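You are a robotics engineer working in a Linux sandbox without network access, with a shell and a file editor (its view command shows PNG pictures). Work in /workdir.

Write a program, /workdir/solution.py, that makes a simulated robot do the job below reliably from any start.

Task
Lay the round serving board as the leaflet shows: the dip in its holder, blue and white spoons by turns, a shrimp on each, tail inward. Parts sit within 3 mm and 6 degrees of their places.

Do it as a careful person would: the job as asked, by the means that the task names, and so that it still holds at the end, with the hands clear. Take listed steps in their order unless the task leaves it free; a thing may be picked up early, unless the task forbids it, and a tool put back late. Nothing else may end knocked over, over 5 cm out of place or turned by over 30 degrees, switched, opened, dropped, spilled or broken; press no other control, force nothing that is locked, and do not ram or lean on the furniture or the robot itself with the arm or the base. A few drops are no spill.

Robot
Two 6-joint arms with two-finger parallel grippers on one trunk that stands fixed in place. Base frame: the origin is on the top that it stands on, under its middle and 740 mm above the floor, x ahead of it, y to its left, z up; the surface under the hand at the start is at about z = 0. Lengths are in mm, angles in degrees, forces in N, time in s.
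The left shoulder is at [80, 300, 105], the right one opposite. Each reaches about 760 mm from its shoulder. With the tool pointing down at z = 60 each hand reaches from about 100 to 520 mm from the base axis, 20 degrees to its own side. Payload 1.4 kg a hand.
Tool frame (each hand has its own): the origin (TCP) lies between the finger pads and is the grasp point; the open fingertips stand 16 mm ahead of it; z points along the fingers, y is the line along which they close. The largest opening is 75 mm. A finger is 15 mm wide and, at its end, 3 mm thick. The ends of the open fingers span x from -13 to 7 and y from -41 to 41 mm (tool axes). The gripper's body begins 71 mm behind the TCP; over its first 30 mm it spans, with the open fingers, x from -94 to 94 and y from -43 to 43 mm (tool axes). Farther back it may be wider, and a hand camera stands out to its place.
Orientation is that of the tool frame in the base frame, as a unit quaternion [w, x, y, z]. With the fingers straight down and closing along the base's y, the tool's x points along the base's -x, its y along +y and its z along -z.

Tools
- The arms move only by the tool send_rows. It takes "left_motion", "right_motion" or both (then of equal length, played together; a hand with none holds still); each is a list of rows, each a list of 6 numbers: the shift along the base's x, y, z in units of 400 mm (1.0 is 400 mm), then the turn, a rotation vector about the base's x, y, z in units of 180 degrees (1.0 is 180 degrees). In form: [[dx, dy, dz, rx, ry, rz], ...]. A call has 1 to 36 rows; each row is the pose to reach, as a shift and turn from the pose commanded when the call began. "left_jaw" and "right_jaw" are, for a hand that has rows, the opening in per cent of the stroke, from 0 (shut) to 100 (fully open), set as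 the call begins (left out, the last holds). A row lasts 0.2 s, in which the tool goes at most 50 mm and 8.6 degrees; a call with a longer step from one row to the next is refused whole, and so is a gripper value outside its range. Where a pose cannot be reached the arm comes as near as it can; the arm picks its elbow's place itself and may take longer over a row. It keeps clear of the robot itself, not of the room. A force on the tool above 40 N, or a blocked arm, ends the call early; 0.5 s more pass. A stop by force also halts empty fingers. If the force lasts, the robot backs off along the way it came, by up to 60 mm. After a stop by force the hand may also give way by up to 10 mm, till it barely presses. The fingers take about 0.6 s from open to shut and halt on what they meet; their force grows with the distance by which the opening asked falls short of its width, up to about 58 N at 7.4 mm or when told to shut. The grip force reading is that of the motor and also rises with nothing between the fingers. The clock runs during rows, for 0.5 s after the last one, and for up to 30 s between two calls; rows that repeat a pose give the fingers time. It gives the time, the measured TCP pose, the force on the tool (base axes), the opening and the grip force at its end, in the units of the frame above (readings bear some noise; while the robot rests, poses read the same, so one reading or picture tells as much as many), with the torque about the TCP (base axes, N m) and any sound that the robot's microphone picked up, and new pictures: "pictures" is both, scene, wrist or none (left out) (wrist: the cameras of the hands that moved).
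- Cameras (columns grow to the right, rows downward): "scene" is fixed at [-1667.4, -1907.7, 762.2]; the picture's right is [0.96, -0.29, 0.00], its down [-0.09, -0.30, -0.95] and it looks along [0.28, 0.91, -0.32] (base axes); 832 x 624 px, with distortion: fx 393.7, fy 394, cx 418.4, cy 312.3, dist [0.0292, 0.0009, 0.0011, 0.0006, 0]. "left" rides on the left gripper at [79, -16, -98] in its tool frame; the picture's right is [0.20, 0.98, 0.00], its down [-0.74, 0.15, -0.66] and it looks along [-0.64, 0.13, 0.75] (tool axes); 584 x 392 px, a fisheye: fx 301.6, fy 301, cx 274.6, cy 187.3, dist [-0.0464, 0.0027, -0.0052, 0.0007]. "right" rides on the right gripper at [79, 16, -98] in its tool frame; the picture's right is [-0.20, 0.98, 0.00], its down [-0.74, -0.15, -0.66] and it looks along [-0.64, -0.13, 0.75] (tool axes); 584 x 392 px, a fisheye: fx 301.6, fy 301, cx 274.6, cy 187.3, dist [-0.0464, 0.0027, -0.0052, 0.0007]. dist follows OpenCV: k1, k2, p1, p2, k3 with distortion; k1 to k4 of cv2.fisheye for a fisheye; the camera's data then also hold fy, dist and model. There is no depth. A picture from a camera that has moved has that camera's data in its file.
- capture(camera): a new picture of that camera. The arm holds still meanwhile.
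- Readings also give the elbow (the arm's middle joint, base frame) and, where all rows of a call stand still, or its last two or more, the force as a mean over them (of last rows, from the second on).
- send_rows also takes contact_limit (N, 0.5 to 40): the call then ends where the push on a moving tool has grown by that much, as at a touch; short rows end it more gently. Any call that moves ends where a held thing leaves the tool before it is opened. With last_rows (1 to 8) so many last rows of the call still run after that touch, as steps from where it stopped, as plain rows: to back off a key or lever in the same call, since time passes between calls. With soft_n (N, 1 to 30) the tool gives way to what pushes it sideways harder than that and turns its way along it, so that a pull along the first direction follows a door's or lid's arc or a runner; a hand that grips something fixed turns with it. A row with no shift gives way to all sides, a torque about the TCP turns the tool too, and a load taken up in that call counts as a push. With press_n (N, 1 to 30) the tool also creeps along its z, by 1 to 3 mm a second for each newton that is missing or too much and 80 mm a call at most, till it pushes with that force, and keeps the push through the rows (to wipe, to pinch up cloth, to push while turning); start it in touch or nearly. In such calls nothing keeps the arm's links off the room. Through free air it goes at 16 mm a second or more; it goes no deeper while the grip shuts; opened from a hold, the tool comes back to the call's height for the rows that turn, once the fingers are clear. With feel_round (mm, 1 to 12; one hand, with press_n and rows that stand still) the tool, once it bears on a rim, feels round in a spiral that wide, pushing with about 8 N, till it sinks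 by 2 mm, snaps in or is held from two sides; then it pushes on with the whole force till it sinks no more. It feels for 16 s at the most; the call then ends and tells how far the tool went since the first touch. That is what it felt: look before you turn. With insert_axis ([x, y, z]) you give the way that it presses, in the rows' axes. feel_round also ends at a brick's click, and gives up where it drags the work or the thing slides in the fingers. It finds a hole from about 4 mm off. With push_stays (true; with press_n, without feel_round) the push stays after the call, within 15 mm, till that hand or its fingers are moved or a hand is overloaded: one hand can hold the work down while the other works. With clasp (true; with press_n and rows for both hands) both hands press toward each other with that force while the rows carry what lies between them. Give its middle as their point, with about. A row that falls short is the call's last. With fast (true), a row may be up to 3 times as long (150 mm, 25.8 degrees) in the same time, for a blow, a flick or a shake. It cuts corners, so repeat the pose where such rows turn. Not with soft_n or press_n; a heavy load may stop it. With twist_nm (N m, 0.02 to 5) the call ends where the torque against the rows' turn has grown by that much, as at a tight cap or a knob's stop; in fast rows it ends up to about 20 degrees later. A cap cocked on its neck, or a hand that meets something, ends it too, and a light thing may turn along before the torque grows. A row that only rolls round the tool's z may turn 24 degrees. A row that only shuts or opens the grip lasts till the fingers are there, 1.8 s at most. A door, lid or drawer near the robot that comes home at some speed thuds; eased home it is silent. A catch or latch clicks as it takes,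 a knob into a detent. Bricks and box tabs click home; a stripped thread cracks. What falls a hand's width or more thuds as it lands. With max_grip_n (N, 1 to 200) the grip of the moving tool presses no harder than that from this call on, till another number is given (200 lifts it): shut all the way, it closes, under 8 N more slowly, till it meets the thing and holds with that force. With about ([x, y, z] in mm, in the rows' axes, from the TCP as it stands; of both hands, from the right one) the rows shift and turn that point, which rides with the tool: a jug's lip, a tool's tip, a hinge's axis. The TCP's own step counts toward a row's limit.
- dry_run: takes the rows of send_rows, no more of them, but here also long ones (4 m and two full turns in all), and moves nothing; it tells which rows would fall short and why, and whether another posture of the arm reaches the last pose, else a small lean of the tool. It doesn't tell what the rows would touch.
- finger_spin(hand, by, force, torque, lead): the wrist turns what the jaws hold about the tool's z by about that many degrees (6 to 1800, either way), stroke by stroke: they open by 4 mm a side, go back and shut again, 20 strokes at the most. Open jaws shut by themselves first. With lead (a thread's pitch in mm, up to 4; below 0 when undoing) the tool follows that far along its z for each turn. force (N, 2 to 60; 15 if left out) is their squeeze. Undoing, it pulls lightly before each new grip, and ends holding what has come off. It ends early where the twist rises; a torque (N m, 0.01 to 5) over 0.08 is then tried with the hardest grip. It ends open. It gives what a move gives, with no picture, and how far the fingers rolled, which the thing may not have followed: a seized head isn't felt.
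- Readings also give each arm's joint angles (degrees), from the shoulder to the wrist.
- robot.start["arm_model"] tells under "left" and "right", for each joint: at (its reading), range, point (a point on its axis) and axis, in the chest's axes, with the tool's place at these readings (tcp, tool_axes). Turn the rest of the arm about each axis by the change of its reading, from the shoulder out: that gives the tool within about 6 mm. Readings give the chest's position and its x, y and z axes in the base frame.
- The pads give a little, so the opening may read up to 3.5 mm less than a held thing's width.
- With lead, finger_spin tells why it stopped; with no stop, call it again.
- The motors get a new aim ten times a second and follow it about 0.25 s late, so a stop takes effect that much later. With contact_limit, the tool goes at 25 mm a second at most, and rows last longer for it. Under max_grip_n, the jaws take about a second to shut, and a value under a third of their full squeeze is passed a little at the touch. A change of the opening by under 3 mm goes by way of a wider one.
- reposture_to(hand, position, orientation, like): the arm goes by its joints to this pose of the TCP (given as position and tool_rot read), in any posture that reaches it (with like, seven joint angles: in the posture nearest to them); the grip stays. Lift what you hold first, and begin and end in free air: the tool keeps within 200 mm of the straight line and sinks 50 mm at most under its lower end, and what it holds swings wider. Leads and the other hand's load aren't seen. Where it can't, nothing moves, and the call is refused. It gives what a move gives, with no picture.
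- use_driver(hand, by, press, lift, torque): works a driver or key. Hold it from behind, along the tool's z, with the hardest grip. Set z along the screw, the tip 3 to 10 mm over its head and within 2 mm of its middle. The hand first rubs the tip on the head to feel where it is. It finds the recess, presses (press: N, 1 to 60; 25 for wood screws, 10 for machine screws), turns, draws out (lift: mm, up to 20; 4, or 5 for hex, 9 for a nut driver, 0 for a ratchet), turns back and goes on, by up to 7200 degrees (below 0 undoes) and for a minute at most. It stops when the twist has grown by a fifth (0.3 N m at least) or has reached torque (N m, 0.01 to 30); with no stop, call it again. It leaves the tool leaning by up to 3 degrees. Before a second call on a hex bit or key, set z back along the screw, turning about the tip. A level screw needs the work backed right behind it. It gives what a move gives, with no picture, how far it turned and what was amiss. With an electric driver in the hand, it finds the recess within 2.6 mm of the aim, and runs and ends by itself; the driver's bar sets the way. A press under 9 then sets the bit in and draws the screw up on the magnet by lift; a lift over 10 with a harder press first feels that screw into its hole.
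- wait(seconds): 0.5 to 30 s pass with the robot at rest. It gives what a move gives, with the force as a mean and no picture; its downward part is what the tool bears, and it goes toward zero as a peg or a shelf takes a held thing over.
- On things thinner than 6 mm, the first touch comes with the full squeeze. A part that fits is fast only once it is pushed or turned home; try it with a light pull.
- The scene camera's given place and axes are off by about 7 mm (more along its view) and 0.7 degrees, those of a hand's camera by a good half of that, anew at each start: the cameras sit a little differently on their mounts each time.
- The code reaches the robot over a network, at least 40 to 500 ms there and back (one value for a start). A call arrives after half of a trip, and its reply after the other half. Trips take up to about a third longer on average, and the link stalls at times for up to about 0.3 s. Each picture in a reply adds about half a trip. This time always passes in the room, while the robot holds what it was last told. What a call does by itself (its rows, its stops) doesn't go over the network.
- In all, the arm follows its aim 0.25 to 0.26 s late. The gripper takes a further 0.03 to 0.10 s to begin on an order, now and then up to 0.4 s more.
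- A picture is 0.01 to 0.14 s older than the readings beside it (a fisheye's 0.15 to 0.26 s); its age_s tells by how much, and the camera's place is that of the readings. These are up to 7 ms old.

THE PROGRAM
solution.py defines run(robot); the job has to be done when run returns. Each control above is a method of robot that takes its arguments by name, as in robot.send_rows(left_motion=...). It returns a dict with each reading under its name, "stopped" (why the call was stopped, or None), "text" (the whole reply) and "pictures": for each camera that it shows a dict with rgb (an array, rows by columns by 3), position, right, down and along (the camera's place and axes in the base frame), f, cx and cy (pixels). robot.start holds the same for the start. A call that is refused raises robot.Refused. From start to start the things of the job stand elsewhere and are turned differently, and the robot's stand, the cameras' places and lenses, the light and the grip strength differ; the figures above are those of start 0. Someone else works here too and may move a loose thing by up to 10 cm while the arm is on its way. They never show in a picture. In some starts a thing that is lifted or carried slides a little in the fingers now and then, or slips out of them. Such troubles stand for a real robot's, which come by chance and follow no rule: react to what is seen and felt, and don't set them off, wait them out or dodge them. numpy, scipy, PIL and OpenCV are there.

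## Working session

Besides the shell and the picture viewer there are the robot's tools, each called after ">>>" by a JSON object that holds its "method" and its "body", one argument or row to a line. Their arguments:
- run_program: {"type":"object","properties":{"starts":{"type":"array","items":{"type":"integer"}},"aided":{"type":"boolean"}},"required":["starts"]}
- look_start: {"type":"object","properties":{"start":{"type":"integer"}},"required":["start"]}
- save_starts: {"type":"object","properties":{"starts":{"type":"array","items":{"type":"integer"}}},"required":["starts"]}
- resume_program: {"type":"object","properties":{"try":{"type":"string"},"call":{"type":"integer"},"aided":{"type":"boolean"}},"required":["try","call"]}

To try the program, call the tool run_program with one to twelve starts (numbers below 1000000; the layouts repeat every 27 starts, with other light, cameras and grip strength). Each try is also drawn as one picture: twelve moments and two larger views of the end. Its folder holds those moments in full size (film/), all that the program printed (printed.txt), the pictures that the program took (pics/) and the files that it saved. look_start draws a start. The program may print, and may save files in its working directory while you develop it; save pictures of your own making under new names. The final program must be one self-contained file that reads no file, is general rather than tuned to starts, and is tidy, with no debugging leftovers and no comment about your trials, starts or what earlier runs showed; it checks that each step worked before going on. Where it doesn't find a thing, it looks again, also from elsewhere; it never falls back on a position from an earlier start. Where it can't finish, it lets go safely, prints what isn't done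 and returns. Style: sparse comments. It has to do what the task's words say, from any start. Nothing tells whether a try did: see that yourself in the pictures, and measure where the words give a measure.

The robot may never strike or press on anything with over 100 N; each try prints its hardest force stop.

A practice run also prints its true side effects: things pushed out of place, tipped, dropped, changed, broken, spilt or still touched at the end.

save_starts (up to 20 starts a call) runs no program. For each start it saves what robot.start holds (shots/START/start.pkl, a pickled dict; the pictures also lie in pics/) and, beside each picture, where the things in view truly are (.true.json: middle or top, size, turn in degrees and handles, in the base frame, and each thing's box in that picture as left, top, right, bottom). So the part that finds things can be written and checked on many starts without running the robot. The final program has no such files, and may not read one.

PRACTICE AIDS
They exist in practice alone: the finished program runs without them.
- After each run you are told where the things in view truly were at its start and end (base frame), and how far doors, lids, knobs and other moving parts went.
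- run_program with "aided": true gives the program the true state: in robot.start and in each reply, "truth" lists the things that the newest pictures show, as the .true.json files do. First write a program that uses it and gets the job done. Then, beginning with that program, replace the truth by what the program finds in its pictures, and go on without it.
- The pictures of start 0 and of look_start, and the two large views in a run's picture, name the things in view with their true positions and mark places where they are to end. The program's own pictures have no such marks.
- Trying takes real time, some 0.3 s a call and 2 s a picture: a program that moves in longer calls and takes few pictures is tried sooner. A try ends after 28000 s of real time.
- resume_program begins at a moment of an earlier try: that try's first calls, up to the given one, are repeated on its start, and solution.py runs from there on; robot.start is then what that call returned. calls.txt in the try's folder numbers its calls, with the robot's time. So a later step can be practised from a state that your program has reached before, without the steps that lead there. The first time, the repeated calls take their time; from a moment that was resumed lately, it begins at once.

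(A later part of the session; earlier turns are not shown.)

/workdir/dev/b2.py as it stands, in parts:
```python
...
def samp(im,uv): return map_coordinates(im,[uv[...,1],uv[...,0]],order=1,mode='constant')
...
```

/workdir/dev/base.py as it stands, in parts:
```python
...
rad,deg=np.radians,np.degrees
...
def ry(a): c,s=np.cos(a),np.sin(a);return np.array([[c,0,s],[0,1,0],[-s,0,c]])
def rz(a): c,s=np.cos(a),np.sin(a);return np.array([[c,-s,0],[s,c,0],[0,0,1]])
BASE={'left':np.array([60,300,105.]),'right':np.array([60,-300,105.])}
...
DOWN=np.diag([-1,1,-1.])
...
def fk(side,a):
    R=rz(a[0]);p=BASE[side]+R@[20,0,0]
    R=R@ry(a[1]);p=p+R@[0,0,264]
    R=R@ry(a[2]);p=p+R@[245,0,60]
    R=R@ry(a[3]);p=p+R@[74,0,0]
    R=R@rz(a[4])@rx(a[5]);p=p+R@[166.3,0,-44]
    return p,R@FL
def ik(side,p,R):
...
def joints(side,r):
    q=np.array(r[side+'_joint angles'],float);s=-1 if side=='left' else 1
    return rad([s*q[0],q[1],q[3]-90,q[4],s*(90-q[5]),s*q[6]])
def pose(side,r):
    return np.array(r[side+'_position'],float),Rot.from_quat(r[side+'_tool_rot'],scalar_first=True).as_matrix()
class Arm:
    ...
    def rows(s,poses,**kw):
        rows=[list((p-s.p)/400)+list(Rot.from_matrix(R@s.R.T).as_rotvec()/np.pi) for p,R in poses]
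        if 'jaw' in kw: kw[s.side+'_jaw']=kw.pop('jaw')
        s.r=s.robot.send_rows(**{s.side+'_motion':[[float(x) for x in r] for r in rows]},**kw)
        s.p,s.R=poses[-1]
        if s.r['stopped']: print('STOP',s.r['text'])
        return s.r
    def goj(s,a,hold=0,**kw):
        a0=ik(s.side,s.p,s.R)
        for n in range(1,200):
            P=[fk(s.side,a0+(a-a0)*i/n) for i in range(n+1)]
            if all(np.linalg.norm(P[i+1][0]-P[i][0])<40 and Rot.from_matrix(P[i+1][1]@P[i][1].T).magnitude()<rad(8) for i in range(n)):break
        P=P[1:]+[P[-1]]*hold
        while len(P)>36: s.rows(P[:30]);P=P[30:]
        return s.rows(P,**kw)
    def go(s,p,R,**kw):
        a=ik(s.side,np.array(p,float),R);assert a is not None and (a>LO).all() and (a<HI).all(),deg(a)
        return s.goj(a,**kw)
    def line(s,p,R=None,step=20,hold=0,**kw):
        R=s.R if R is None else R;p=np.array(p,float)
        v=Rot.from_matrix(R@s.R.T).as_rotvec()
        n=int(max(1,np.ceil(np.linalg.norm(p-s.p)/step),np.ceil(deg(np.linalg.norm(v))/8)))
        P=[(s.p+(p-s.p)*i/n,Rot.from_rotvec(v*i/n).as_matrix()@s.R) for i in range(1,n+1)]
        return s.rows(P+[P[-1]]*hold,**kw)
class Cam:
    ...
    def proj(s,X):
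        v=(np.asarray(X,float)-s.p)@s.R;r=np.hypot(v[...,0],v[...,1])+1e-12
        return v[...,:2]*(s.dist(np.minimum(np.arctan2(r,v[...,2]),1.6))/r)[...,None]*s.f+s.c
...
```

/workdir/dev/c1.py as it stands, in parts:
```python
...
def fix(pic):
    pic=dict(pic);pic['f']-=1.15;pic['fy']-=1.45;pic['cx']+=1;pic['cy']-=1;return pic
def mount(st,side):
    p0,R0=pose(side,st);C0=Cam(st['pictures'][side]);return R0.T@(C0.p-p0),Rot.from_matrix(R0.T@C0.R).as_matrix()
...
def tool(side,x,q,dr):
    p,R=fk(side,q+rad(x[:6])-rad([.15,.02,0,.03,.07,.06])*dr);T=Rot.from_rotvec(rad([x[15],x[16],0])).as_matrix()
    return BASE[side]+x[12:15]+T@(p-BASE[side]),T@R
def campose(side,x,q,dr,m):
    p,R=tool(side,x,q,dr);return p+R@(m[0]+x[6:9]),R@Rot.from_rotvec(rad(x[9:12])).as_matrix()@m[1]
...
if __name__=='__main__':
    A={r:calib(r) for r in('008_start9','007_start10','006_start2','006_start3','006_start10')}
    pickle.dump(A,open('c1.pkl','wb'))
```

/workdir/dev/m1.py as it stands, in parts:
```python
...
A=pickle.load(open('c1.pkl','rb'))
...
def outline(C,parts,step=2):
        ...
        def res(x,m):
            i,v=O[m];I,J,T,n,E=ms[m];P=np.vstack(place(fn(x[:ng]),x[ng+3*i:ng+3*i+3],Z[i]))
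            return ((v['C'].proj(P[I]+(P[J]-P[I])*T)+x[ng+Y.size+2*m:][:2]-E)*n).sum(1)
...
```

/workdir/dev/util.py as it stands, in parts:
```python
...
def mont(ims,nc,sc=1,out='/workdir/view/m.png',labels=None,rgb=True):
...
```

```bash
cd /workdir/dev; cat > f2.py <<'E'
from m1 import *
for side in BASE:
    mm=[mount(pickle.load(open(f'../shots/{s}/start.pkl','rb')),side) for s in range(27)]
    P=np.array([m[0] for m in mm]);R=Rot.from_matrix([m[1] for m in mm]);print(side,P.mean(0),P.std(0),R.mean().as_matrix().round(4).tolist(),deg((R*R.mean().inv()).as_rotvec()).std(0))
for run,side in(('006_start3','left'),('006_start2','right')):
    st,L=pickle.load(open(f'../runs/{run}/log.pkl','rb'));mm=[mount(l[2],side) for l in L];P=np.array([m[0] for m in mm]);print(P.mean(0),P.std(0),Rot.from_matrix([m[1] for m in mm]).mean().as_matrix().round(4).tolist())
    D=np.array([fk(side,joints(side,l[2]))[0]-pose(side,l[2])[0] for l in L]);print(D.mean(0),D.std(0))
def finger(g,w,s):
    sec=lambda z,x0,x1,y0,y1,y2:np.array([[x0,y0,z],[x0,y1,z],[x1,y0,z],[x1,y2,z]])
    S=[sec(g[0],g[1],g[2],0,g[3],g[3]),sec(g[4],g[5],g[6],0,g[7],g[7]),sec(-16,g[8],g[9],g[10],g[11],g[12]),sec(-58,g[13],g[14],g[15],g[16],g[17])]
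    return [(np.vstack(p)+[0,w/2,0])*[1,s,1] for p in(S[:3],S[2:])]
g=np.array([16,2,-3,2,11,7,-7,2.5,7,-28,.5,6.6,6.6,8,-52,3,22,22.])
O=[];Y=[]
for run,(st,V,X) in A.items():
    for side,(x,m,_) in X.items():
        if run=='007_start10': continue
        C=Cam(fix(st['pictures'][side]),m[0]+x[6:9],Rot.from_rotvec(rad(x[9:12])).as_matrix()@m[1])
        O.append((len(Y),C,np.mean([v['rgb'] for v in V if v['side']==side and v['w']>70],0),75,1))
        O+=[(len(Y),C,v['rgb'],v['w'],.5) for v in V if v['side']==side and v['w']<70];Y.append(x[6:9])
ng=len(g);x=np.r_[g,np.zeros(3*len(Y))];x0=x.copy()
mk=lambda x,i,w:[p+x[ng+3*i:ng+3*i+3] for s in(-1,1) for p in finger(x[:ng],w,s)]
for W in (8,6,4,3,2,2,2):
    pw=np.r_[np.ones(ng)*.05,np.ones(3*len(Y))*.05];H=np.diag(pw);b=pw*(x-x0);rr=[];ims=[]
    for i,C,im,w,wt in O:
        parts=mk(x,i,w);I,J,T,N,K=outline(C,parts,.8);pts=lambda x:(lambda P:P[I]+(P[J]-P[I])*T)(np.vstack(mk(x,i,w)));P=pts(x)
        uv=C.proj(P);n=C.proj(P+.1*N)-uv;n/=np.linalg.norm(n,axis=1)[:,None]
        s=np.arange(-W-1,W+1.01,.25);S=(uv[:,None]+n[:,None]*s[:,None]).astype(np.float32)
        pr=cv2.remap(cv2.GaussianBlur(im.astype(np.float32).mean(2),(0,0),.6),S[...,0],S[...,1],cv2.INTER_LINEAR)
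        Gd=gaussian_filter1d(pr,2,axis=1,order=1)[:,4:-4]*4;j=Gd.argmax(1);ok=(Gd.max(1)>5)&(j>0)&(j<Gd.shape[1]-1)&(P[:,2]>-50)&(uv[:,1]<295)
        E=uv+n*s[4:-4][j][:,None];res=lambda x:((C.proj(pts(x))-E)*n).sum(1)[ok]
        idx=np.r_[np.arange(ng),ng+3*i+np.arange(3)];r=res(x);rr.append(r)
        Jm=np.stack([(res(x+1e-3*(np.arange(len(x))==k))-r)/1e-3 for k in idx],1);ww=wt/(1+(r/(W/4))**2)
        H[np.ix_(idx,idx)]+=Jm.T@(Jm*ww[:,None]);b[idx]+=Jm.T@(r*ww)
        if wt==1:
            o=cv2.resize(np.clip(im[110:230,130:420]*1.5,0,255).astype(np.uint8),None,fx=5,fy=5,interpolation=cv2.INTER_CUBIC)
            for u in (uv-[130,110])*5+2: cv2.circle(o,tuple(np.round(u).astype(int)),1,(0,255,0),-1)
            ims.append(o)
    x=x-np.linalg.solve(H,b)
print(x[:ng].round(1).tolist(),1.48*np.median(abs(np.concatenate(rr))));print(np.c_[x[ng:].reshape(-1,3),Y])
mont(ims[:2],1,.8)
E
python3 f2.py
```

```text
left [ 78.56 -16.39 -97.51] [0.53 0.5  0.26] [[0.2031, -0.7386, -0.6428], [0.9792, 0.1535, 0.133], [0.0005, -0.6564, 0.7544]] [0.06 0.07 0.05]
right [ 78.48  16.23 -98.06] [0.44 0.5  0.2 ] [[-0.2023, -0.7388, -0.6428], [0.9793, -0.1525, -0.1329], [0.0002, -0.6564, 0.7544]] [0.07 0.07 0.06]
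[ 78.4  -16.29 -97.36] [0.34 0.4  0.18] [[0.2033, -0.7383, -0.6432], [0.9791, 0.153, 0.1339], [-0.0005, -0.6569, 0.7539]]
[ 0.04 -0.01 -0.05] [0.22 0.22 0.25]
[ 78.69  16.59 -98.  ] [0.35 0.32 0.2 ] [[-0.2035, -0.7386, -0.6427], [0.9791, -0.1539, -0.1332], [-0.0005, -0.6564, 0.7544]]
[-0.03 -0.02 -0.  ] [0.19 0.17 0.22]
[10.2, 5.1, -2.5, 2.0, 9.2, 7.6, -5.8, 2.6, 6.9, -27.4, 0.7, 7.4, 6.7, 7.3, -65.0, 3.5, 24.5, 22.0] 0.36999999999999045
[[-1.48  0.19  3.13  2.03  2.59 -4.68]
 [-1.3  -0.13  3.34  2.16  1.38 -7.18]
 [-1.25  0.16  2.71 -3.03  0.65 -5.75]
 [-1.27  0.25  2.83 -2.41  3.09 -1.67]
 [-1.34  0.18  2.62  0.43  1.49 -0.05]
 [-1.25  0.05  2.55  3.34 -1.42 -0.5 ]]
```

View /workdir/view/m.png

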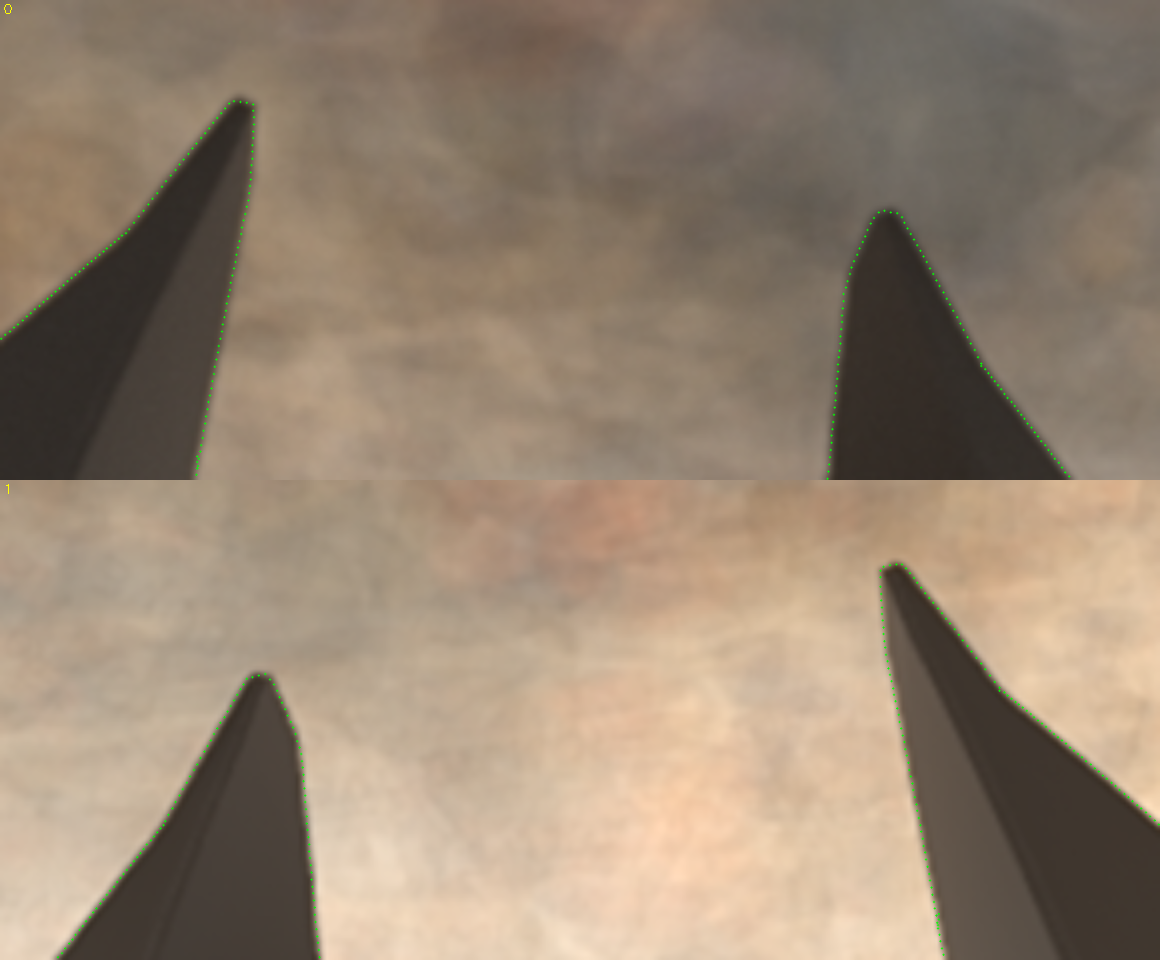

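```bash
cd /workdir; cat > dev/ex4.py <<'E'
def run(robot):
    log=[];rng=np.random.default_rng(0);side='left'
    A=Arm(robot,side)
    def rec(tag,a):
        r=dict(A.r);r.pop('pictures',0);log.append((tag,a.copy(),r))
    try:
        for p in ([220,300,110],[420,200,100]):
            a0=ik(side,np.array(p,float),DOWN);A.goj(a0,hold=2);rec('go',a0)
            for d in (.2,.4,.6,.8,1,1.2,1.5,1.6,1.7,2,2,1.8,1.6,1.4,1.2,1,.8,.6,.4,.2,0,-.2,-.4,-1,-1.1,-1.2):
                a=a0+rad(d);A.rows([fk(side,a)]);rec('ramp',a)
            for k in range(6):
                a=a0+rad(rng.uniform(-3,3,6));A.goj(a);rec('jump',a)
                A.rows([fk(side,a)]*3);rec('hold',a)
                A.rows([fk(side,a+rad([.8,1.3,1.8,1.1,.9,.9])*(-1)**(i//2)*(1-(i//2)/10)) for i in range(16)]+[fk(side,a)]);rec('dither',a)
        A.go([250,200,70],DOWN,jaw=50)
        for z in (40,30,24,20,17,14,11,8,5,2,-1,20,60):
            A.line([250,200,z],step=5);rec('touch',A.p)
        r=A.line([250,200,-10],step=5,contact_limit=4);rec('touch',A.p)
        A.rows([(A.p,A.R)]*3);rec('touch',A.p)
        A.line(A.p+[0,0,50]);rec('touch',A.p)
    finally:
        pickle.dump(log,open('log.pkl','wb'))
E
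cat dev/base.py dev/ex4.py > solution.py
```

```text
(no output)
```

>>> {"method": "run_program", "body": {
  "starts": [22],
  "aided": true
}}

```text
start 22: the program ran to its end; ended at 175 s after 107 calls; force stops 0; side effects: none; picture: runs/009_start22/film.png
truly, at the start (base frame, mm): round serving board middle [315.0, -410.0, 12.0], turned -88.0 degrees; baked kataifi shrimp middle [226.0, -646.0, 18.0], turned -85.0 degrees; white tasting spoon middle [168.0, 114.0, 17.0], turned 62.0 degrees; baked kataifi shrimp middle [70.0, -655.0, 14.0], turned -92.0 degrees; blue tasting spoon middle [283.0, -167.0, 17.0], turned 93.0 degrees; baked kataifi shrimp middle [286.0, -646.0, 18.0], turned -96.0 degrees; white tasting spoon middle [183.0, -49.0, 17.0], turned 57.0 degrees; baked kataifi shrimp middle [230.0, -876.0, 14.0], turned 22.0 degrees; blue tasting spoon middle [365.0, -187.0, 17.0], turned 88.0 degrees; baked kataifi shrimp middle [343.0, -646.0, 18.0], turned -88.0 degrees; white tasting spoon middle [287.0, 81.0, 17.0], turned 102.0 degrees; baked kataifi shrimp middle [355.0, -816.0, 15.0], turned -37.0 degrees; copper dip holder middle [453.0, -98.0, 14.0], turned -125.0 degrees; pepper dip cup middle [487.0, -722.0, 21.0], turned -113.0 degrees; brass crank middle [367.0, 338.0, 17.0], turned -78.0 degrees; domed brass lid middle [240.0, 350.0, 12.0], turned -90.0 degrees
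truly, at the end (base frame, mm): round serving board middle [315.0, -410.0, 12.0], turned -88.0 degrees; baked kataifi shrimp middle [226.0, -646.0, 18.0], turned -85.0 degrees; white tasting spoon middle [168.0, 114.0, 17.0], turned 62.0 degrees; baked kataifi shrimp middle [70.0, -655.0, 14.0], turned -92.0 degrees; blue tasting spoon middle [283.0, -167.0, 17.0], turned 93.0 degrees; baked kataifi shrimp middle [286.0, -646.0, 18.0], turned -96.0 degrees; white tasting spoon middle [183.0, -49.0, 17.0], turned 57.0 degrees; baked kataifi shrimp middle [230.0, -876.0, 14.0], turned 22.0 degrees; blue tasting spoon middle [365.0, -187.0, 17.0], turned 88.0 degrees; baked kataifi shrimp middle [343.0, -646.0, 18.0], turned -88.0 degrees; white tasting spoon middle [287.0, 81.0, 17.0], turned 102.0 degrees; baked kataifi shrimp middle [355.0, -816.0, 15.0], turned -37.0 degrees; copper dip holder middle [453.0, -98.0, 14.0], turned -125.0 degrees; pepper dip cup middle [487.0, -722.0, 21.0], turned -113.0 degrees; domed brass lid middle [240.0, 350.0, 12.0], turned -90.0 degrees; brass crank middle [367.0, 338.0, 17.0], turned -78.0 degrees
STOP time_s: 171.5
left_position: [250.3, 201.6, 16.1]
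left_tool_rot: [0.002, 0.002, 1.0, 0.003]
left_ft_force: [-1.2, 1.3, 0.1]
left_torque: [0.04, 0.0, 0.01]
left_gripper_width: 38.0
left_gripper_force: 0.0
left_joint angles: [23.1, 1.8, 0.0, 128.4, 49.8, 90.3, 22.9]
left_elbow: [86.0, 289.0, 369.0]
right_position: [397.7, -295.0, 121.1]
right_tool_rot: [-0.006, 0.0, 1.0, 0.003]
right_ft_force: [-0.3, 0.1, -0.1]
right_torque: [0.01, 0.01, 0.03]
right_gripper_width: 75.0
right_gripper_force: 0.0
right_joint angles: [0.6, 25.4, 0.0, 74.4, 80.9, 89.6, 0.6]
right_elbow: [192.9, -298.8, 344.0]
left joints allow a turn about the tool's z of: [150.0, -100.0]
chest position: [0.0, 0.1, 105.1]
chest axes: [[1.0, 0.0, 0.0], [0.0, 1.0, 0.0], [0.0, 0.0, 1.0]]
stopped in row 12 (left hand): the force on the tool changed by as much as was asked; the commanded pose now lies on the row's line, as far along as the tool got
```

```bash
cd /workdir/dev; cat > j1.py <<'E'
from base import *
import glob
L=pickle.load(open(sorted(glob.glob('../runs/*/log.pkl'))[-1],'rb'))
for i,(tag,a,r) in enumerate(L):
    if tag=='go': a0=a
    if tag=='touch': print(a[2],r['left_position'],r['left_ft_force'],r['left_joint angles'][1:5])
    elif i>44 or tag!='ramp': print(tag,round(deg(a-a0)[0],1),deg(joints('left',r)-a),r['left_ft_force'] if tag=='dither' else '')
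E
python3 j1.py
```

```text
go 0.0 [-0.1   0.84 -0.72  0.68 -0.2  -0.2 ] 
jump 0.8 [-0.22  0.32  0.53  0.68 -0.28 -0.18] 
hold 0.8 [-0.22  0.32  0.43  0.58 -0.28 -0.18] 
dither 0.8 [ 0.18 -0.08  0.23  0.08  0.02  0.02] [1.3, -0.7, -0.1]
jump 0.6 [ 0.16 -0.34 -0.48 -0.13  0.1   0.18] 
hold 0.6 [ 0.16 -0.34 -0.28 -0.23  0.    0.28] 
dither 0.6 [-0.14 -0.04 -0.08  0.37  0.   -0.22] [0.5, -0.2, -0.1]
jump 2.1 [-0.94  0.44 -0.6   0.53  0.12 -0.95] 
hold 2.1 [-0.84  0.44 -0.6   0.63  0.12 -0.85] 
dither 2.1 [-0.04 -0.16  0.    0.13 -0.08 -0.15] [-0.3, 0.5, 0.5]
jump -1.2 [ 0.3  -0.2   0.51  0.34  0.28 -0.48] 
hold -1.2 [ 0.2  -0.2   0.51  0.34  0.28 -0.38] 
dither -1.2 [ 0.2   0.1  -0.09  0.14 -0.02  0.22] [-0.5, 0.3, -0.7]
jump 0.7 [-0.49  0.24 -0.4  -0.2  -0.21 -0.1 ] 
hold 0.7 [-0.49  0.24 -0.4  -0.2  -0.11 -0.1 ] 
dither 0.7 [-0.09 -0.06 -0.    0.1   0.19 -0.1 ] [0.6, -0.3, 0.2]
jump 1.1 [-0.33  0.    0.37  0.55  0.45  0.34] 
hold 1.1 [-0.33  0.    0.37  0.55  0.45  0.44] 
dither 1.1 [-0.13 -0.1   0.07 -0.05  0.05 -0.26] [0.0, -0.1, 0.0]
go 0.0 [ 0.3  -0.85  0.83 -0.58 -0.1   0.2 ] 
ramp 0.2 [ 0.1  -0.75  0.33 -0.38 -0.1   0.  ] 
ramp 0.4 [ 0.2  -0.65  0.03 -0.18 -0.3  -0.1 ] 
ramp 0.6 [ 0.   -0.45 -0.17 -0.08 -0.5  -0.3 ] 
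ramp 0.8 [-0.3  -0.65 -0.27 -0.38 -0.2  -0.3 ] 
ramp 1.0 [-0.3  -0.75  0.13 -0.28 -0.4  -0.5 ] 
ramp 1.2 [-0.3  -0.45 -0.17  0.12 -0.2  -0.3 ] 
ramp 1.5 [-0.4  -0.65 -0.37 -0.18 -0.4  -0.5 ] 
ramp 1.6 [-0.4  -0.45 -0.17  0.12 -0.1  -0.5 ] 
ramp 1.7 [-0.4  -0.65 -0.17  0.02 -0.2  -0.6 ] 
ramp 2.0 [-0.3  -0.85 -0.27 -0.28 -0.5  -0.2 ] 
ramp 2.0 [-0.3  -0.85 -0.27 -0.28 -0.5  -0.2 ] 
ramp 1.8 [-0.1  -0.55 -0.07  0.02 -0.1   0.  ] 
ramp 1.6 [ 0.   -0.25  0.13  0.32 -0.    0.2 ] 
ramp 1.4 [ 0.1  -0.15  0.33  0.42  0.2   0.2 ] 
ramp 1.2 [0.2  0.05 0.23 0.62 0.3  0.3 ] 
ramp 1.0 [0.2  0.25 0.33 0.42 0.5  0.5 ] 
ramp 0.8 [0.4  0.45 0.33 0.42 0.2  0.3 ] 
ramp 0.6 [0.3  0.65 0.03 0.62 0.4  0.3 ] 
ramp 0.4 [0.4  0.85 0.23 0.42 0.2  0.4 ] 
ramp 0.2 [0.2  0.95 0.03 0.52 0.5  0.4 ] 
ramp 0.0 [0.4  0.95 0.23 0.32 0.3  0.6 ] 
ramp -0.2 [0.4  0.75 0.33 0.02 0.2  0.6 ] 
ramp -0.4 [0.2  0.85 0.43 0.32 0.5  0.1 ] 
ramp -1.0 [0.3  0.85 0.63 0.42 0.4  0.2 ] 
ramp -1.1 [0.4  0.85 0.43 0.12 0.3  0.3 ] 
ramp -1.2 [0.3  0.95 0.43 0.22 0.5  0.3 ] 
jump -0.1 [-0.41 -0.98 -0.18  0.07 -0.23  0.17] 
hold -0.1 [-0.41 -0.98 -0.08  0.07 -0.33  0.17] 
dither -0.1 [-0.01  0.12 -0.38 -0.03  0.07 -0.13] [0.6, -0.6, 0.6]
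jump 0.6 [-0.46  0.92  0.58 -0.52  0.54 -0.54] 
hold 0.6 [-0.46  1.02  0.48 -0.42  0.54 -0.64] 
dither 0.6 [ 0.04  0.12 -0.02 -0.12  0.14 -0.04] [2.5, -0.3, 0.4]
jump -2.5 [ 0.4  -0.64 -0.69  0.68 -0.46  0.45] 
hold -2.5 [ 0.3  -0.64 -0.69  0.68 -0.46  0.45] 
dither -2.5 [-0.    0.26  0.01 -0.02  0.14 -0.05] [2.2, -1.2, 0.4]
jump -1.0 [-0.41  0.95  0.53 -0.26  0.22 -0.01] 
hold -1.0 [-0.41  0.95  0.33 -0.16  0.32 -0.01] 
dither -1.0 [-0.01  0.15 -0.17  0.04  0.02 -0.11] [3.0, -1.0, 1.2]
jump -0.6 [-0.32 -0.04 -0.02  0.94 -0.19 -0.53] 
hold -0.6 [-0.32 -0.04 -0.12  0.84 -0.19 -0.53] 
dither -0.6 [-0.02  0.16 -0.32  0.14  0.11 -0.23] [0.7, -0.4, 1.0]
jump -1.8 [ 0.21 -0.7  -0.26  0.29 -0.27 -0.56] 
hold -1.8 [ 0.21 -0.7  -0.26  0.29 -0.27 -0.46] 
dither -1.8 [ 0.01  0.3  -0.06  0.09  0.03  0.04] [1.3, 0.6, -0.6]
40.0 [251.6, 201.7, 43.8] [0.8, 0.1, 1.1] [-1.1, 0.0, 124.4, 56.0]
30.0 [252.3, 201.2, 33.9] [0.7, -0.6, 1.4] [-0.2, 0.0, 125.9, 53.6]
24.0 [251.7, 200.7, 27.5] [-0.9, 1.1, 1.5] [0.4, 0.0, 126.9, 52.0]
20.0 [251.8, 200.8, 22.8] [-0.3, -0.2, 1.7] [0.8, 0.0, 127.6, 51.0]
17.0 [251.6, 200.8, 20.9] [0.8, 0.1, 1.1] [1.1, 0.0, 127.9, 50.4]
14.0 [251.1, 200.7, 17.2] [0.5, 0.2, 0.6] [1.4, 0.0, 128.4, 49.6]
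11.0 [251.7, 200.7, 15.9] [0.7, 0.1, 6.5] [1.6, 0.0, 128.5, 49.3]
8.0 [251.7, 200.5, 15.8] [0.4, 0.6, 7.3] [1.6, 0.0, 128.6, 49.2]
5.0 [251.7, 200.5, 15.6] [1.2, 0.7, 10.8] [1.6, 0.0, 128.6, 49.2]
2.0 [251.8, 200.8, 15.5] [1.0, -0.4, 13.0] [1.6, 0.0, 128.6, 49.2]
-1.0 [252.1, 201.2, 15.5] [2.0, -0.2, 15.3] [1.6, 0.0, 128.6, 49.1]
20.0 [248.4, 202.1, 17.0] [0.1, 0.0, -0.9] [1.5, 0.0, 128.5, 50.2]
60.0 [249.0, 202.2, 55.9] [0.7, -0.2, -1.5] [-1.3, 0.0, 121.9, 60.0]
-10.0 [250.3, 201.6, 16.1] [-1.2, 1.3, 0.1] [1.8, 0.0, 128.4, 49.8]
-10.0 [250.2, 201.4, 16.2] [0.2, -0.5, -0.2] [1.8, 0.0, 128.4, 49.8]
40.0 [248.5, 201.8, 62.0] [0.5, 1.1, -1.5] [-1.7, 0.0, 120.9, 61.5]
```

```bash
cd /workdir; cat > dev/ex5.py <<'E'
def run(robot):
    log=[];dry=[];rng=np.random.default_rng(0)
    L=Arm(robot,'left');R=Arm(robot,'right');t0=time.time()
    try:
        R.goj(rad([0,-15,10,75,0,0]))
        R.go([250,-130,230],rz(rad(90))@ry(rad(-35))@DOWN)
        for a in ([0,0,5,85,0,0],[0,0,5,85,0,90],[0,0,5,85,0,-90],[0,0,30,60,0,0]):
            L.goj(rad(a),hold=2);log.append(robot.capture(camera='right'))
        R.goj(rad([70,-15,10,45,0,0]),hold=2,pictures='wrist');log.append(R.r)
        R.goj(rad([70,-15,0,35,20,0]),hold=2,pictures='wrist');log.append(R.r)
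        print(log[0].keys(),time.time()-t0)
        R.goj(rad([-20,-15,10,75,0,0]))
        L.goj(rad([0,0,10,75,0,0]))
        p,Q=fk('left',rad([2,0,10,75,0,0]));t0=time.time()
        r=robot.reposture_to(hand='left',position=list(map(float,p)),orientation=list(map(float,Rot.from_matrix(Q).as_quat(scalar_first=True))),like=L.r['left_joint angles'])
        print(p,r['left_position'],r['time_s']-L.r['time_s'],r['text'][-150:]);L.p,L.R=p,Q
        for k in range(2):
            L.rows([fk('left',rad([2,0,10,75,0,0])+rad([.8,1.3,1.8,1.1,.9,.9])*(-1)**(i//2+k)*(1-(i//2)/10)) for i in range(16)]+[(p,Q)]);print(L.r['left_position'],L.r['left_joint angles'])
        t0=time.time()
        def probe(tag,poses):
            rows=[[float(x) for x in list((p-L.p)/400)+list(Rot.from_matrix(Q@L.R.T).as_rotvec()/np.pi)] for p,Q in poses]
            try: t=robot.dry_run(left_motion=rows)['text']
            except robot.Refused as e: t='REF '+str(e)
            dry.append((tag,poses,t))
        for z in (25,80):
          for yaw in (0,45,90,-90,115):
            for tilt in (-20,0,20):
                Q=rz(rad(yaw))@ry(rad(tilt))@DOWN
                probe(('base',z,yaw,tilt),[(np.array([60+r,300,z]),Q) for r in range(250,74,-5)])
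        for yaw in (-90,-45,0,-150):
            Q=rz(rad(yaw))@DOWN
            probe(('pole',yaw),[(np.array([x,60,25]),Q) for x in range(190,14,-5)])
            probe(('pole0',yaw),[(np.array([x,0,25]),Q) for x in range(230,54,-5)])
        print(time.time()-t0,len(dry))
    finally:
        pickle.dump((log,dry),open('log.pkl','wb'))
E
cat dev/base.py dev/ex5.py > solution.py
```

```text
(no output)
```

>>> {"method": "run_program", "body": {
  "starts": [10],
  "aided": true
}}

```text
start 10: the program ran to its end; ended at 56 s after 55 calls; force stops 0; side effects: none; picture: runs/010_start10/film.png
truly, at the start (base frame, mm): round serving board middle [292.0, 20.0, 12.0], turned 60.0 degrees; blue tasting spoon middle [202.0, 303.0, 17.0], turned 82.0 degrees; baked kataifi shrimp middle [211.0, -239.0, 18.0], turned -86.0 degrees; white tasting spoon middle [181.0, 539.0, 17.0], turned 164.0 degrees; baked kataifi shrimp middle [212.0, -335.0, 18.0], turned -95.0 degrees; blue tasting spoon middle [281.0, 305.0, 17.0], turned 94.0 degrees; baked kataifi shrimp middle [285.0, -230.0, 18.0], turned -124.0 degrees; white tasting spoon middle [302.0, 451.0, 17.0], turned 83.0 degrees; baked kataifi shrimp middle [268.0, -336.0, 18.0], turned -88.0 degrees; blue tasting spoon middle [361.0, 302.0, 17.0], turned 93.0 degrees; baked kataifi shrimp middle [428.0, -304.0, 14.0], turned 87.0 degrees; white tasting spoon middle [423.0, 478.0, 17.0], turned -6.0 degrees; baked kataifi shrimp middle [411.0, -431.0, 14.0], turned -15.0 degrees; copper dip holder middle [493.0, 347.0, 14.0], turned -66.0 degrees; pepper dip cup middle [531.0, -249.0, 21.0], turned 74.0 degrees; aluminium oven tray middle [270.0, -288.0, 6.0], turned -91.0 degrees
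truly, at the end (base frame, mm): round serving board middle [292.0, 20.0, 12.0], turned 60.0 degrees; blue tasting spoon middle [202.0, 303.0, 17.0], turned 82.0 degrees; baked kataifi shrimp middle [211.0, -239.0, 18.0], turned -86.0 degrees; white tasting spoon middle [181.0, 539.0, 17.0], turned 164.0 degrees; baked kataifi shrimp middle [212.0, -335.0, 18.0], turned -95.0 degrees; blue tasting spoon middle [281.0, 305.0, 17.0], turned 94.0 degrees; baked kataifi shrimp middle [285.0, -230.0, 18.0], turned -124.0 degrees; white tasting spoon middle [302.0, 451.0, 17.0], turned 83.0 degrees; baked kataifi shrimp middle [268.0, -336.0, 18.0], turned -88.0 degrees; blue tasting spoon middle [361.0, 302.0, 17.0], turned 93.0 degrees; baked kataifi shrimp middle [428.0, -304.0, 14.0], turned 87.0 degrees; white tasting spoon middle [423.0, 478.0, 17.0], turned -6.0 degrees; baked kataifi shrimp middle [411.0, -431.0, 14.0], turned -15.0 degrees; copper dip holder middle [493.0, 347.0, 14.0], turned -66.0 degrees; pepper dip cup middle [531.0, -249.0, 21.0], turned 74.0 degrees; aluminium oven tray middle [270.0, -288.0, 6.0], turned -91.0 degrees
dict_keys(['stopped', 'text', 'taken', 'truth', 'pictures']) 18.77872586250305
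[308.66 308.68 142.32] [308.6, 307.2, 140.1] 1.0999999999999943 74.6, 89.9, -0.3]
right_elbow: [13.1, -283.9, 359.9]
chest position: [0.1, 0.0, 105.0]
chest axes: [[1.0, 0.0, 0.0], [0.0, 1.0, 0.0], [0.0, 0.0, 1.0]]
[308.2, 309.2, 141.6] [-2.1, -0.1, 0.0, 100.3, 74.8, 90.0, 0.0]
[306.6, 307.5, 140.9] [-1.9, -0.1, 0.0, 100.5, 75.0, 89.9, 0.3]
15.649147033691406 38
```

```bash
cd /workdir/dev; cat > j2.py <<'E'
from base import *
import glob,re
L,D=pickle.load(open(sorted(glob.glob('../runs/*/log.pkl'))[-1],'rb'))
for tag,P,t in D:
    m=re.search(r'row (\d+)',t)
    print(tag,P[int(m.group(1))-1][0][0] if m else '',t[t.find('('):][:70] if m else t[:40])
E
python3 j2.py
```

```text
('base', 25, 0, -20) 255 (row 12: the arm would meet the robot's body; short by 6.0 mm and 0.0 
('base', 25, 0, 0) 215 (row 20: the arm would meet the robot's body; short by 7.0 mm and 0.0 
('base', 25, 0, 20) 175 (row 28: the arm would meet the robot's body; short by 6.0 mm and 0.0 
('base', 25, 45, -20) 180 (row 27: the arm would meet the robot's body; short by 4.0 mm and 0.0 
('base', 25, 45, 0) 155 (row 32: the arm would meet the robot's body; short by 6.0 mm and 0.0 
('base', 25, 45, 20)  every row is in reach
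('base', 25, 90, -20) 185 (row 26: the arm would meet the robot's body; short by 7.0 mm and 0.0 
('base', 25, 90, 0) 185 (row 26: the arm would meet the robot's body; short by 7.0 mm and 0.0 
('base', 25, 90, 20) 180 (row 27: the arm would meet the robot's body; short by 6.0 mm and 0.0 
('base', 25, -90, -20) 185 (row 26: the arm would meet the robot's body; short by 7.0 mm and 0.0 
('base', 25, -90, 0) 185 (row 26: the arm would meet the robot's body; short by 4.0 mm and 0.0 
('base', 25, -90, 20) 175 (row 28: the arm would meet the robot's body; short by 8.0 mm and 0.0 
('base', 25, 115, -20) 305 (row 2: joint 6 at its end (1 is at the shoulder); short by 4.0 mm and
('base', 25, 115, 0) 200 (row 23: the arm would meet the robot's body; short by 5.0 mm and 0.0 
('base', 25, 115, 20) 200 (row 23: the arm would meet the robot's body; short by 5.0 mm and 0.0 
('base', 80, 0, -20) 235 (row 16: the arm would meet the robot's body; short by 5.0 mm and 0.0 
('base', 80, 0, 0) 180 (row 27: the arm would meet the robot's body; short by 6.0 mm and 0.0 
('base', 80, 0, 20) 150 (row 33: the arm would meet the robot's body; short by 4.0 mm and 0.0 
('base', 80, 45, -20) 165 (row 30: the arm would meet the robot's body; short by 5.0 mm and 0.0 
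('base', 80, 45, 0) 155 (row 32: the arm would meet the robot's body; short by 6.0 mm and 0.0 
('base', 80, 45, 20) 150 (row 33: the arm would meet the robot's body; short by 5.0 mm and 0.0 
('base', 80, 90, -20) 175 (row 28: the arm would meet the robot's body; short by 7.0 mm and 0.0 
('base', 80, 90, 0) 175 (row 28: the arm would meet the robot's body; short by 6.0 mm and 0.0 
('base', 80, 90, 20) 175 (row 28: the arm would meet the robot's body; short by 3.0 mm and 0.0 
('base', 80, -90, -20) 175 (row 28: the arm would meet the robot's body; short by 7.0 mm and 0.0 
('base', 80, -90, 0) 175 (row 28: the arm would meet the robot's body; short by 5.0 mm and 0.0 
('base', 80, -90, 20) 175 (row 28: the arm would meet the robot's body; short by 4.0 mm and 0.0 
('base', 80, 115, -20) 305 (row 2: joint 6 at its end (1 is at the shoulder); short by 4.0 mm and
('base', 80, 115, 0) 190 (row 25: the arm would meet the robot's body; short by 6.0 mm and 0.0 
('base', 80, 115, 20) 195 (row 24: the arm would meet the robot's body; short by 8.0 mm and 0.0 
('pole', -90) 95 (row 20: the arm would meet the robot's body; short by 5.0 mm and 0.0 
('pole0', -90) 100 (row 27: the arm would meet the robot's body; short by 4.0 mm and 0.0 
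('pole', -45) 80 (row 23: the arm would meet the robot's body; short by 5.0 mm and 0.0 
('pole0', -45) 80 (row 31: the arm would meet the robot's body; short by 4.0 mm and 0.0 
('pole', 0) 55 (row 28: the arm would meet the robot's body; short by 5.0 mm and 0.0 
('pole0', 0) 100 (row 27: the arm would meet the robot's body; short by 5.0 mm and 0.0 
('pole', -150) 110 (row 17: the arm would meet the robot's body; short by 4.0 mm and 0.0 
('pole0', -150) 140 (row 19: the arm would meet the robot's body; short by 5.0 mm and 0.0 
```

```bash
cd /workdir/dev; cat > j3.py <<'E'
from m1 import *
L,D=pickle.load(open('../runs/010_start10/log.pkl','rb'))
X=A['006_start10'][2];ims=[]
qs=[[0,0,5,85,0,0],[0,0,5,85,0,90],[0,0,5,85,0,-90],[0,0,30,60,0,0],[0,0,30,60,0,0],[0,0,30,60,0,0]]
qr=ik('right',np.array([250,-130,230.]),rz(rad(90))@ry(rad(-35))@DOWN)
for k in (0,1,4):
    r=L[k];pic=fix(r['pictures']['right']);q=joints('right',r) if k>3 else qr
    C=Cam(pic,*campose('right',X['right'][0],q,0,X['right'][1]));p,R=tool('left',X['left'][0],rad(qs[k]),0)
    if k<2:
        u=np.arange(-160,160,.5);v=np.arange(-300,40,.5)
        P=p+(u[None,:,None]*R[:,k]+v[:,None,None]*R[:,2])-(44*R[:,0] if k else 0)
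    else:
        u=np.arange(-120,120,.5);v=np.arange(-320,20,.5)
        P=u[None,:,None]*np.array([1,0,0.])+v[:,None,None]*np.array([0,0,-1.])+[60,300,0]
    uv=C.proj(P).astype(np.float32);im=cv2.remap(pic['rgb'],uv[...,0],uv[...,1],cv2.INTER_CUBIC);im=(255*(im/255)**.6).astype(np.uint8)
    for a in range(-300,160,50):
        cv2.line(im,(int((a-u[0])*2),0),(int((a-u[0])*2),700),(0,160,0));cv2.putText(im,str(a),(int((a-u[0])*2),30),0,.4,(255,0,0))
        cv2.line(im,(0,int((a-v[0])*2)),(700,int((a-v[0])*2)),(0,160,0));cv2.putText(im,str(a),(0,int((a-v[0])*2)),0,.4,(255,0,0))
    ims.append(im)
mont([np.hstack(ims)],1,.85)
E
python3 j3.py
```

```text
(no output)
```

View /workdir/view/m.png

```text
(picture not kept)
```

```bash
cd /workdir/dev; cat > j4.py <<'E'
from m1 import *
ims=[]
for run in('006_start10','008_start9'):
  st,V,X=A[run]
  c=[v for v in V if (samp(1.-v['mask'],v['C'].proj(np.array([[0,0,0],[0,0,100],[0,0,200],[40,0,0],[-40,0,20.]])))>.9).all()]
  for v in c[:3]:
    C=v['C'];d=-C.p*[1,1,0];d/=np.linalg.norm(d);e=np.cross(d,[0,0,1]);print(C.p,e)
    u=np.arange(-100,100,.8);w=np.arange(-400,50,.8);P=u[None,:,None]*e+w[:,None,None]*np.array([0,0,-1.])
    uv=C.proj(P).astype(np.float32);im=cv2.remap(v['rgb'],uv[...,0],uv[...,1],cv2.INTER_CUBIC);im=(255*(im/255)**.6).astype(np.uint8)
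    for a in range(-400,160,50):
        cv2.line(im,(int((a-u[0])/.8),0),(int((a-u[0])/.8),700),(0,160,0));cv2.line(im,(0,int((a-w[0])/.8)),(700,int((a-w[0])/.8)),(0,160,0))
    ims.append(im)
mont([np.hstack(ims)],1,.85)
E
python3 j4.py
```

```text
[506.63 170.99 268.25] [-0.32  0.95  0.  ]
[281.29 317.21 231.26] [-0.75  0.66  0.  ]
[287.59 235.01 188.62] [-0.63  0.77  0.  ]
[205.63 357.73 115.18] [-0.87  0.5   0.  ]
[412.48 491.44  98.29] [-0.77  0.64  0.  ]
[ 392.43 -346.16  239.15] [ 0.66  0.75 -0.  ]
```

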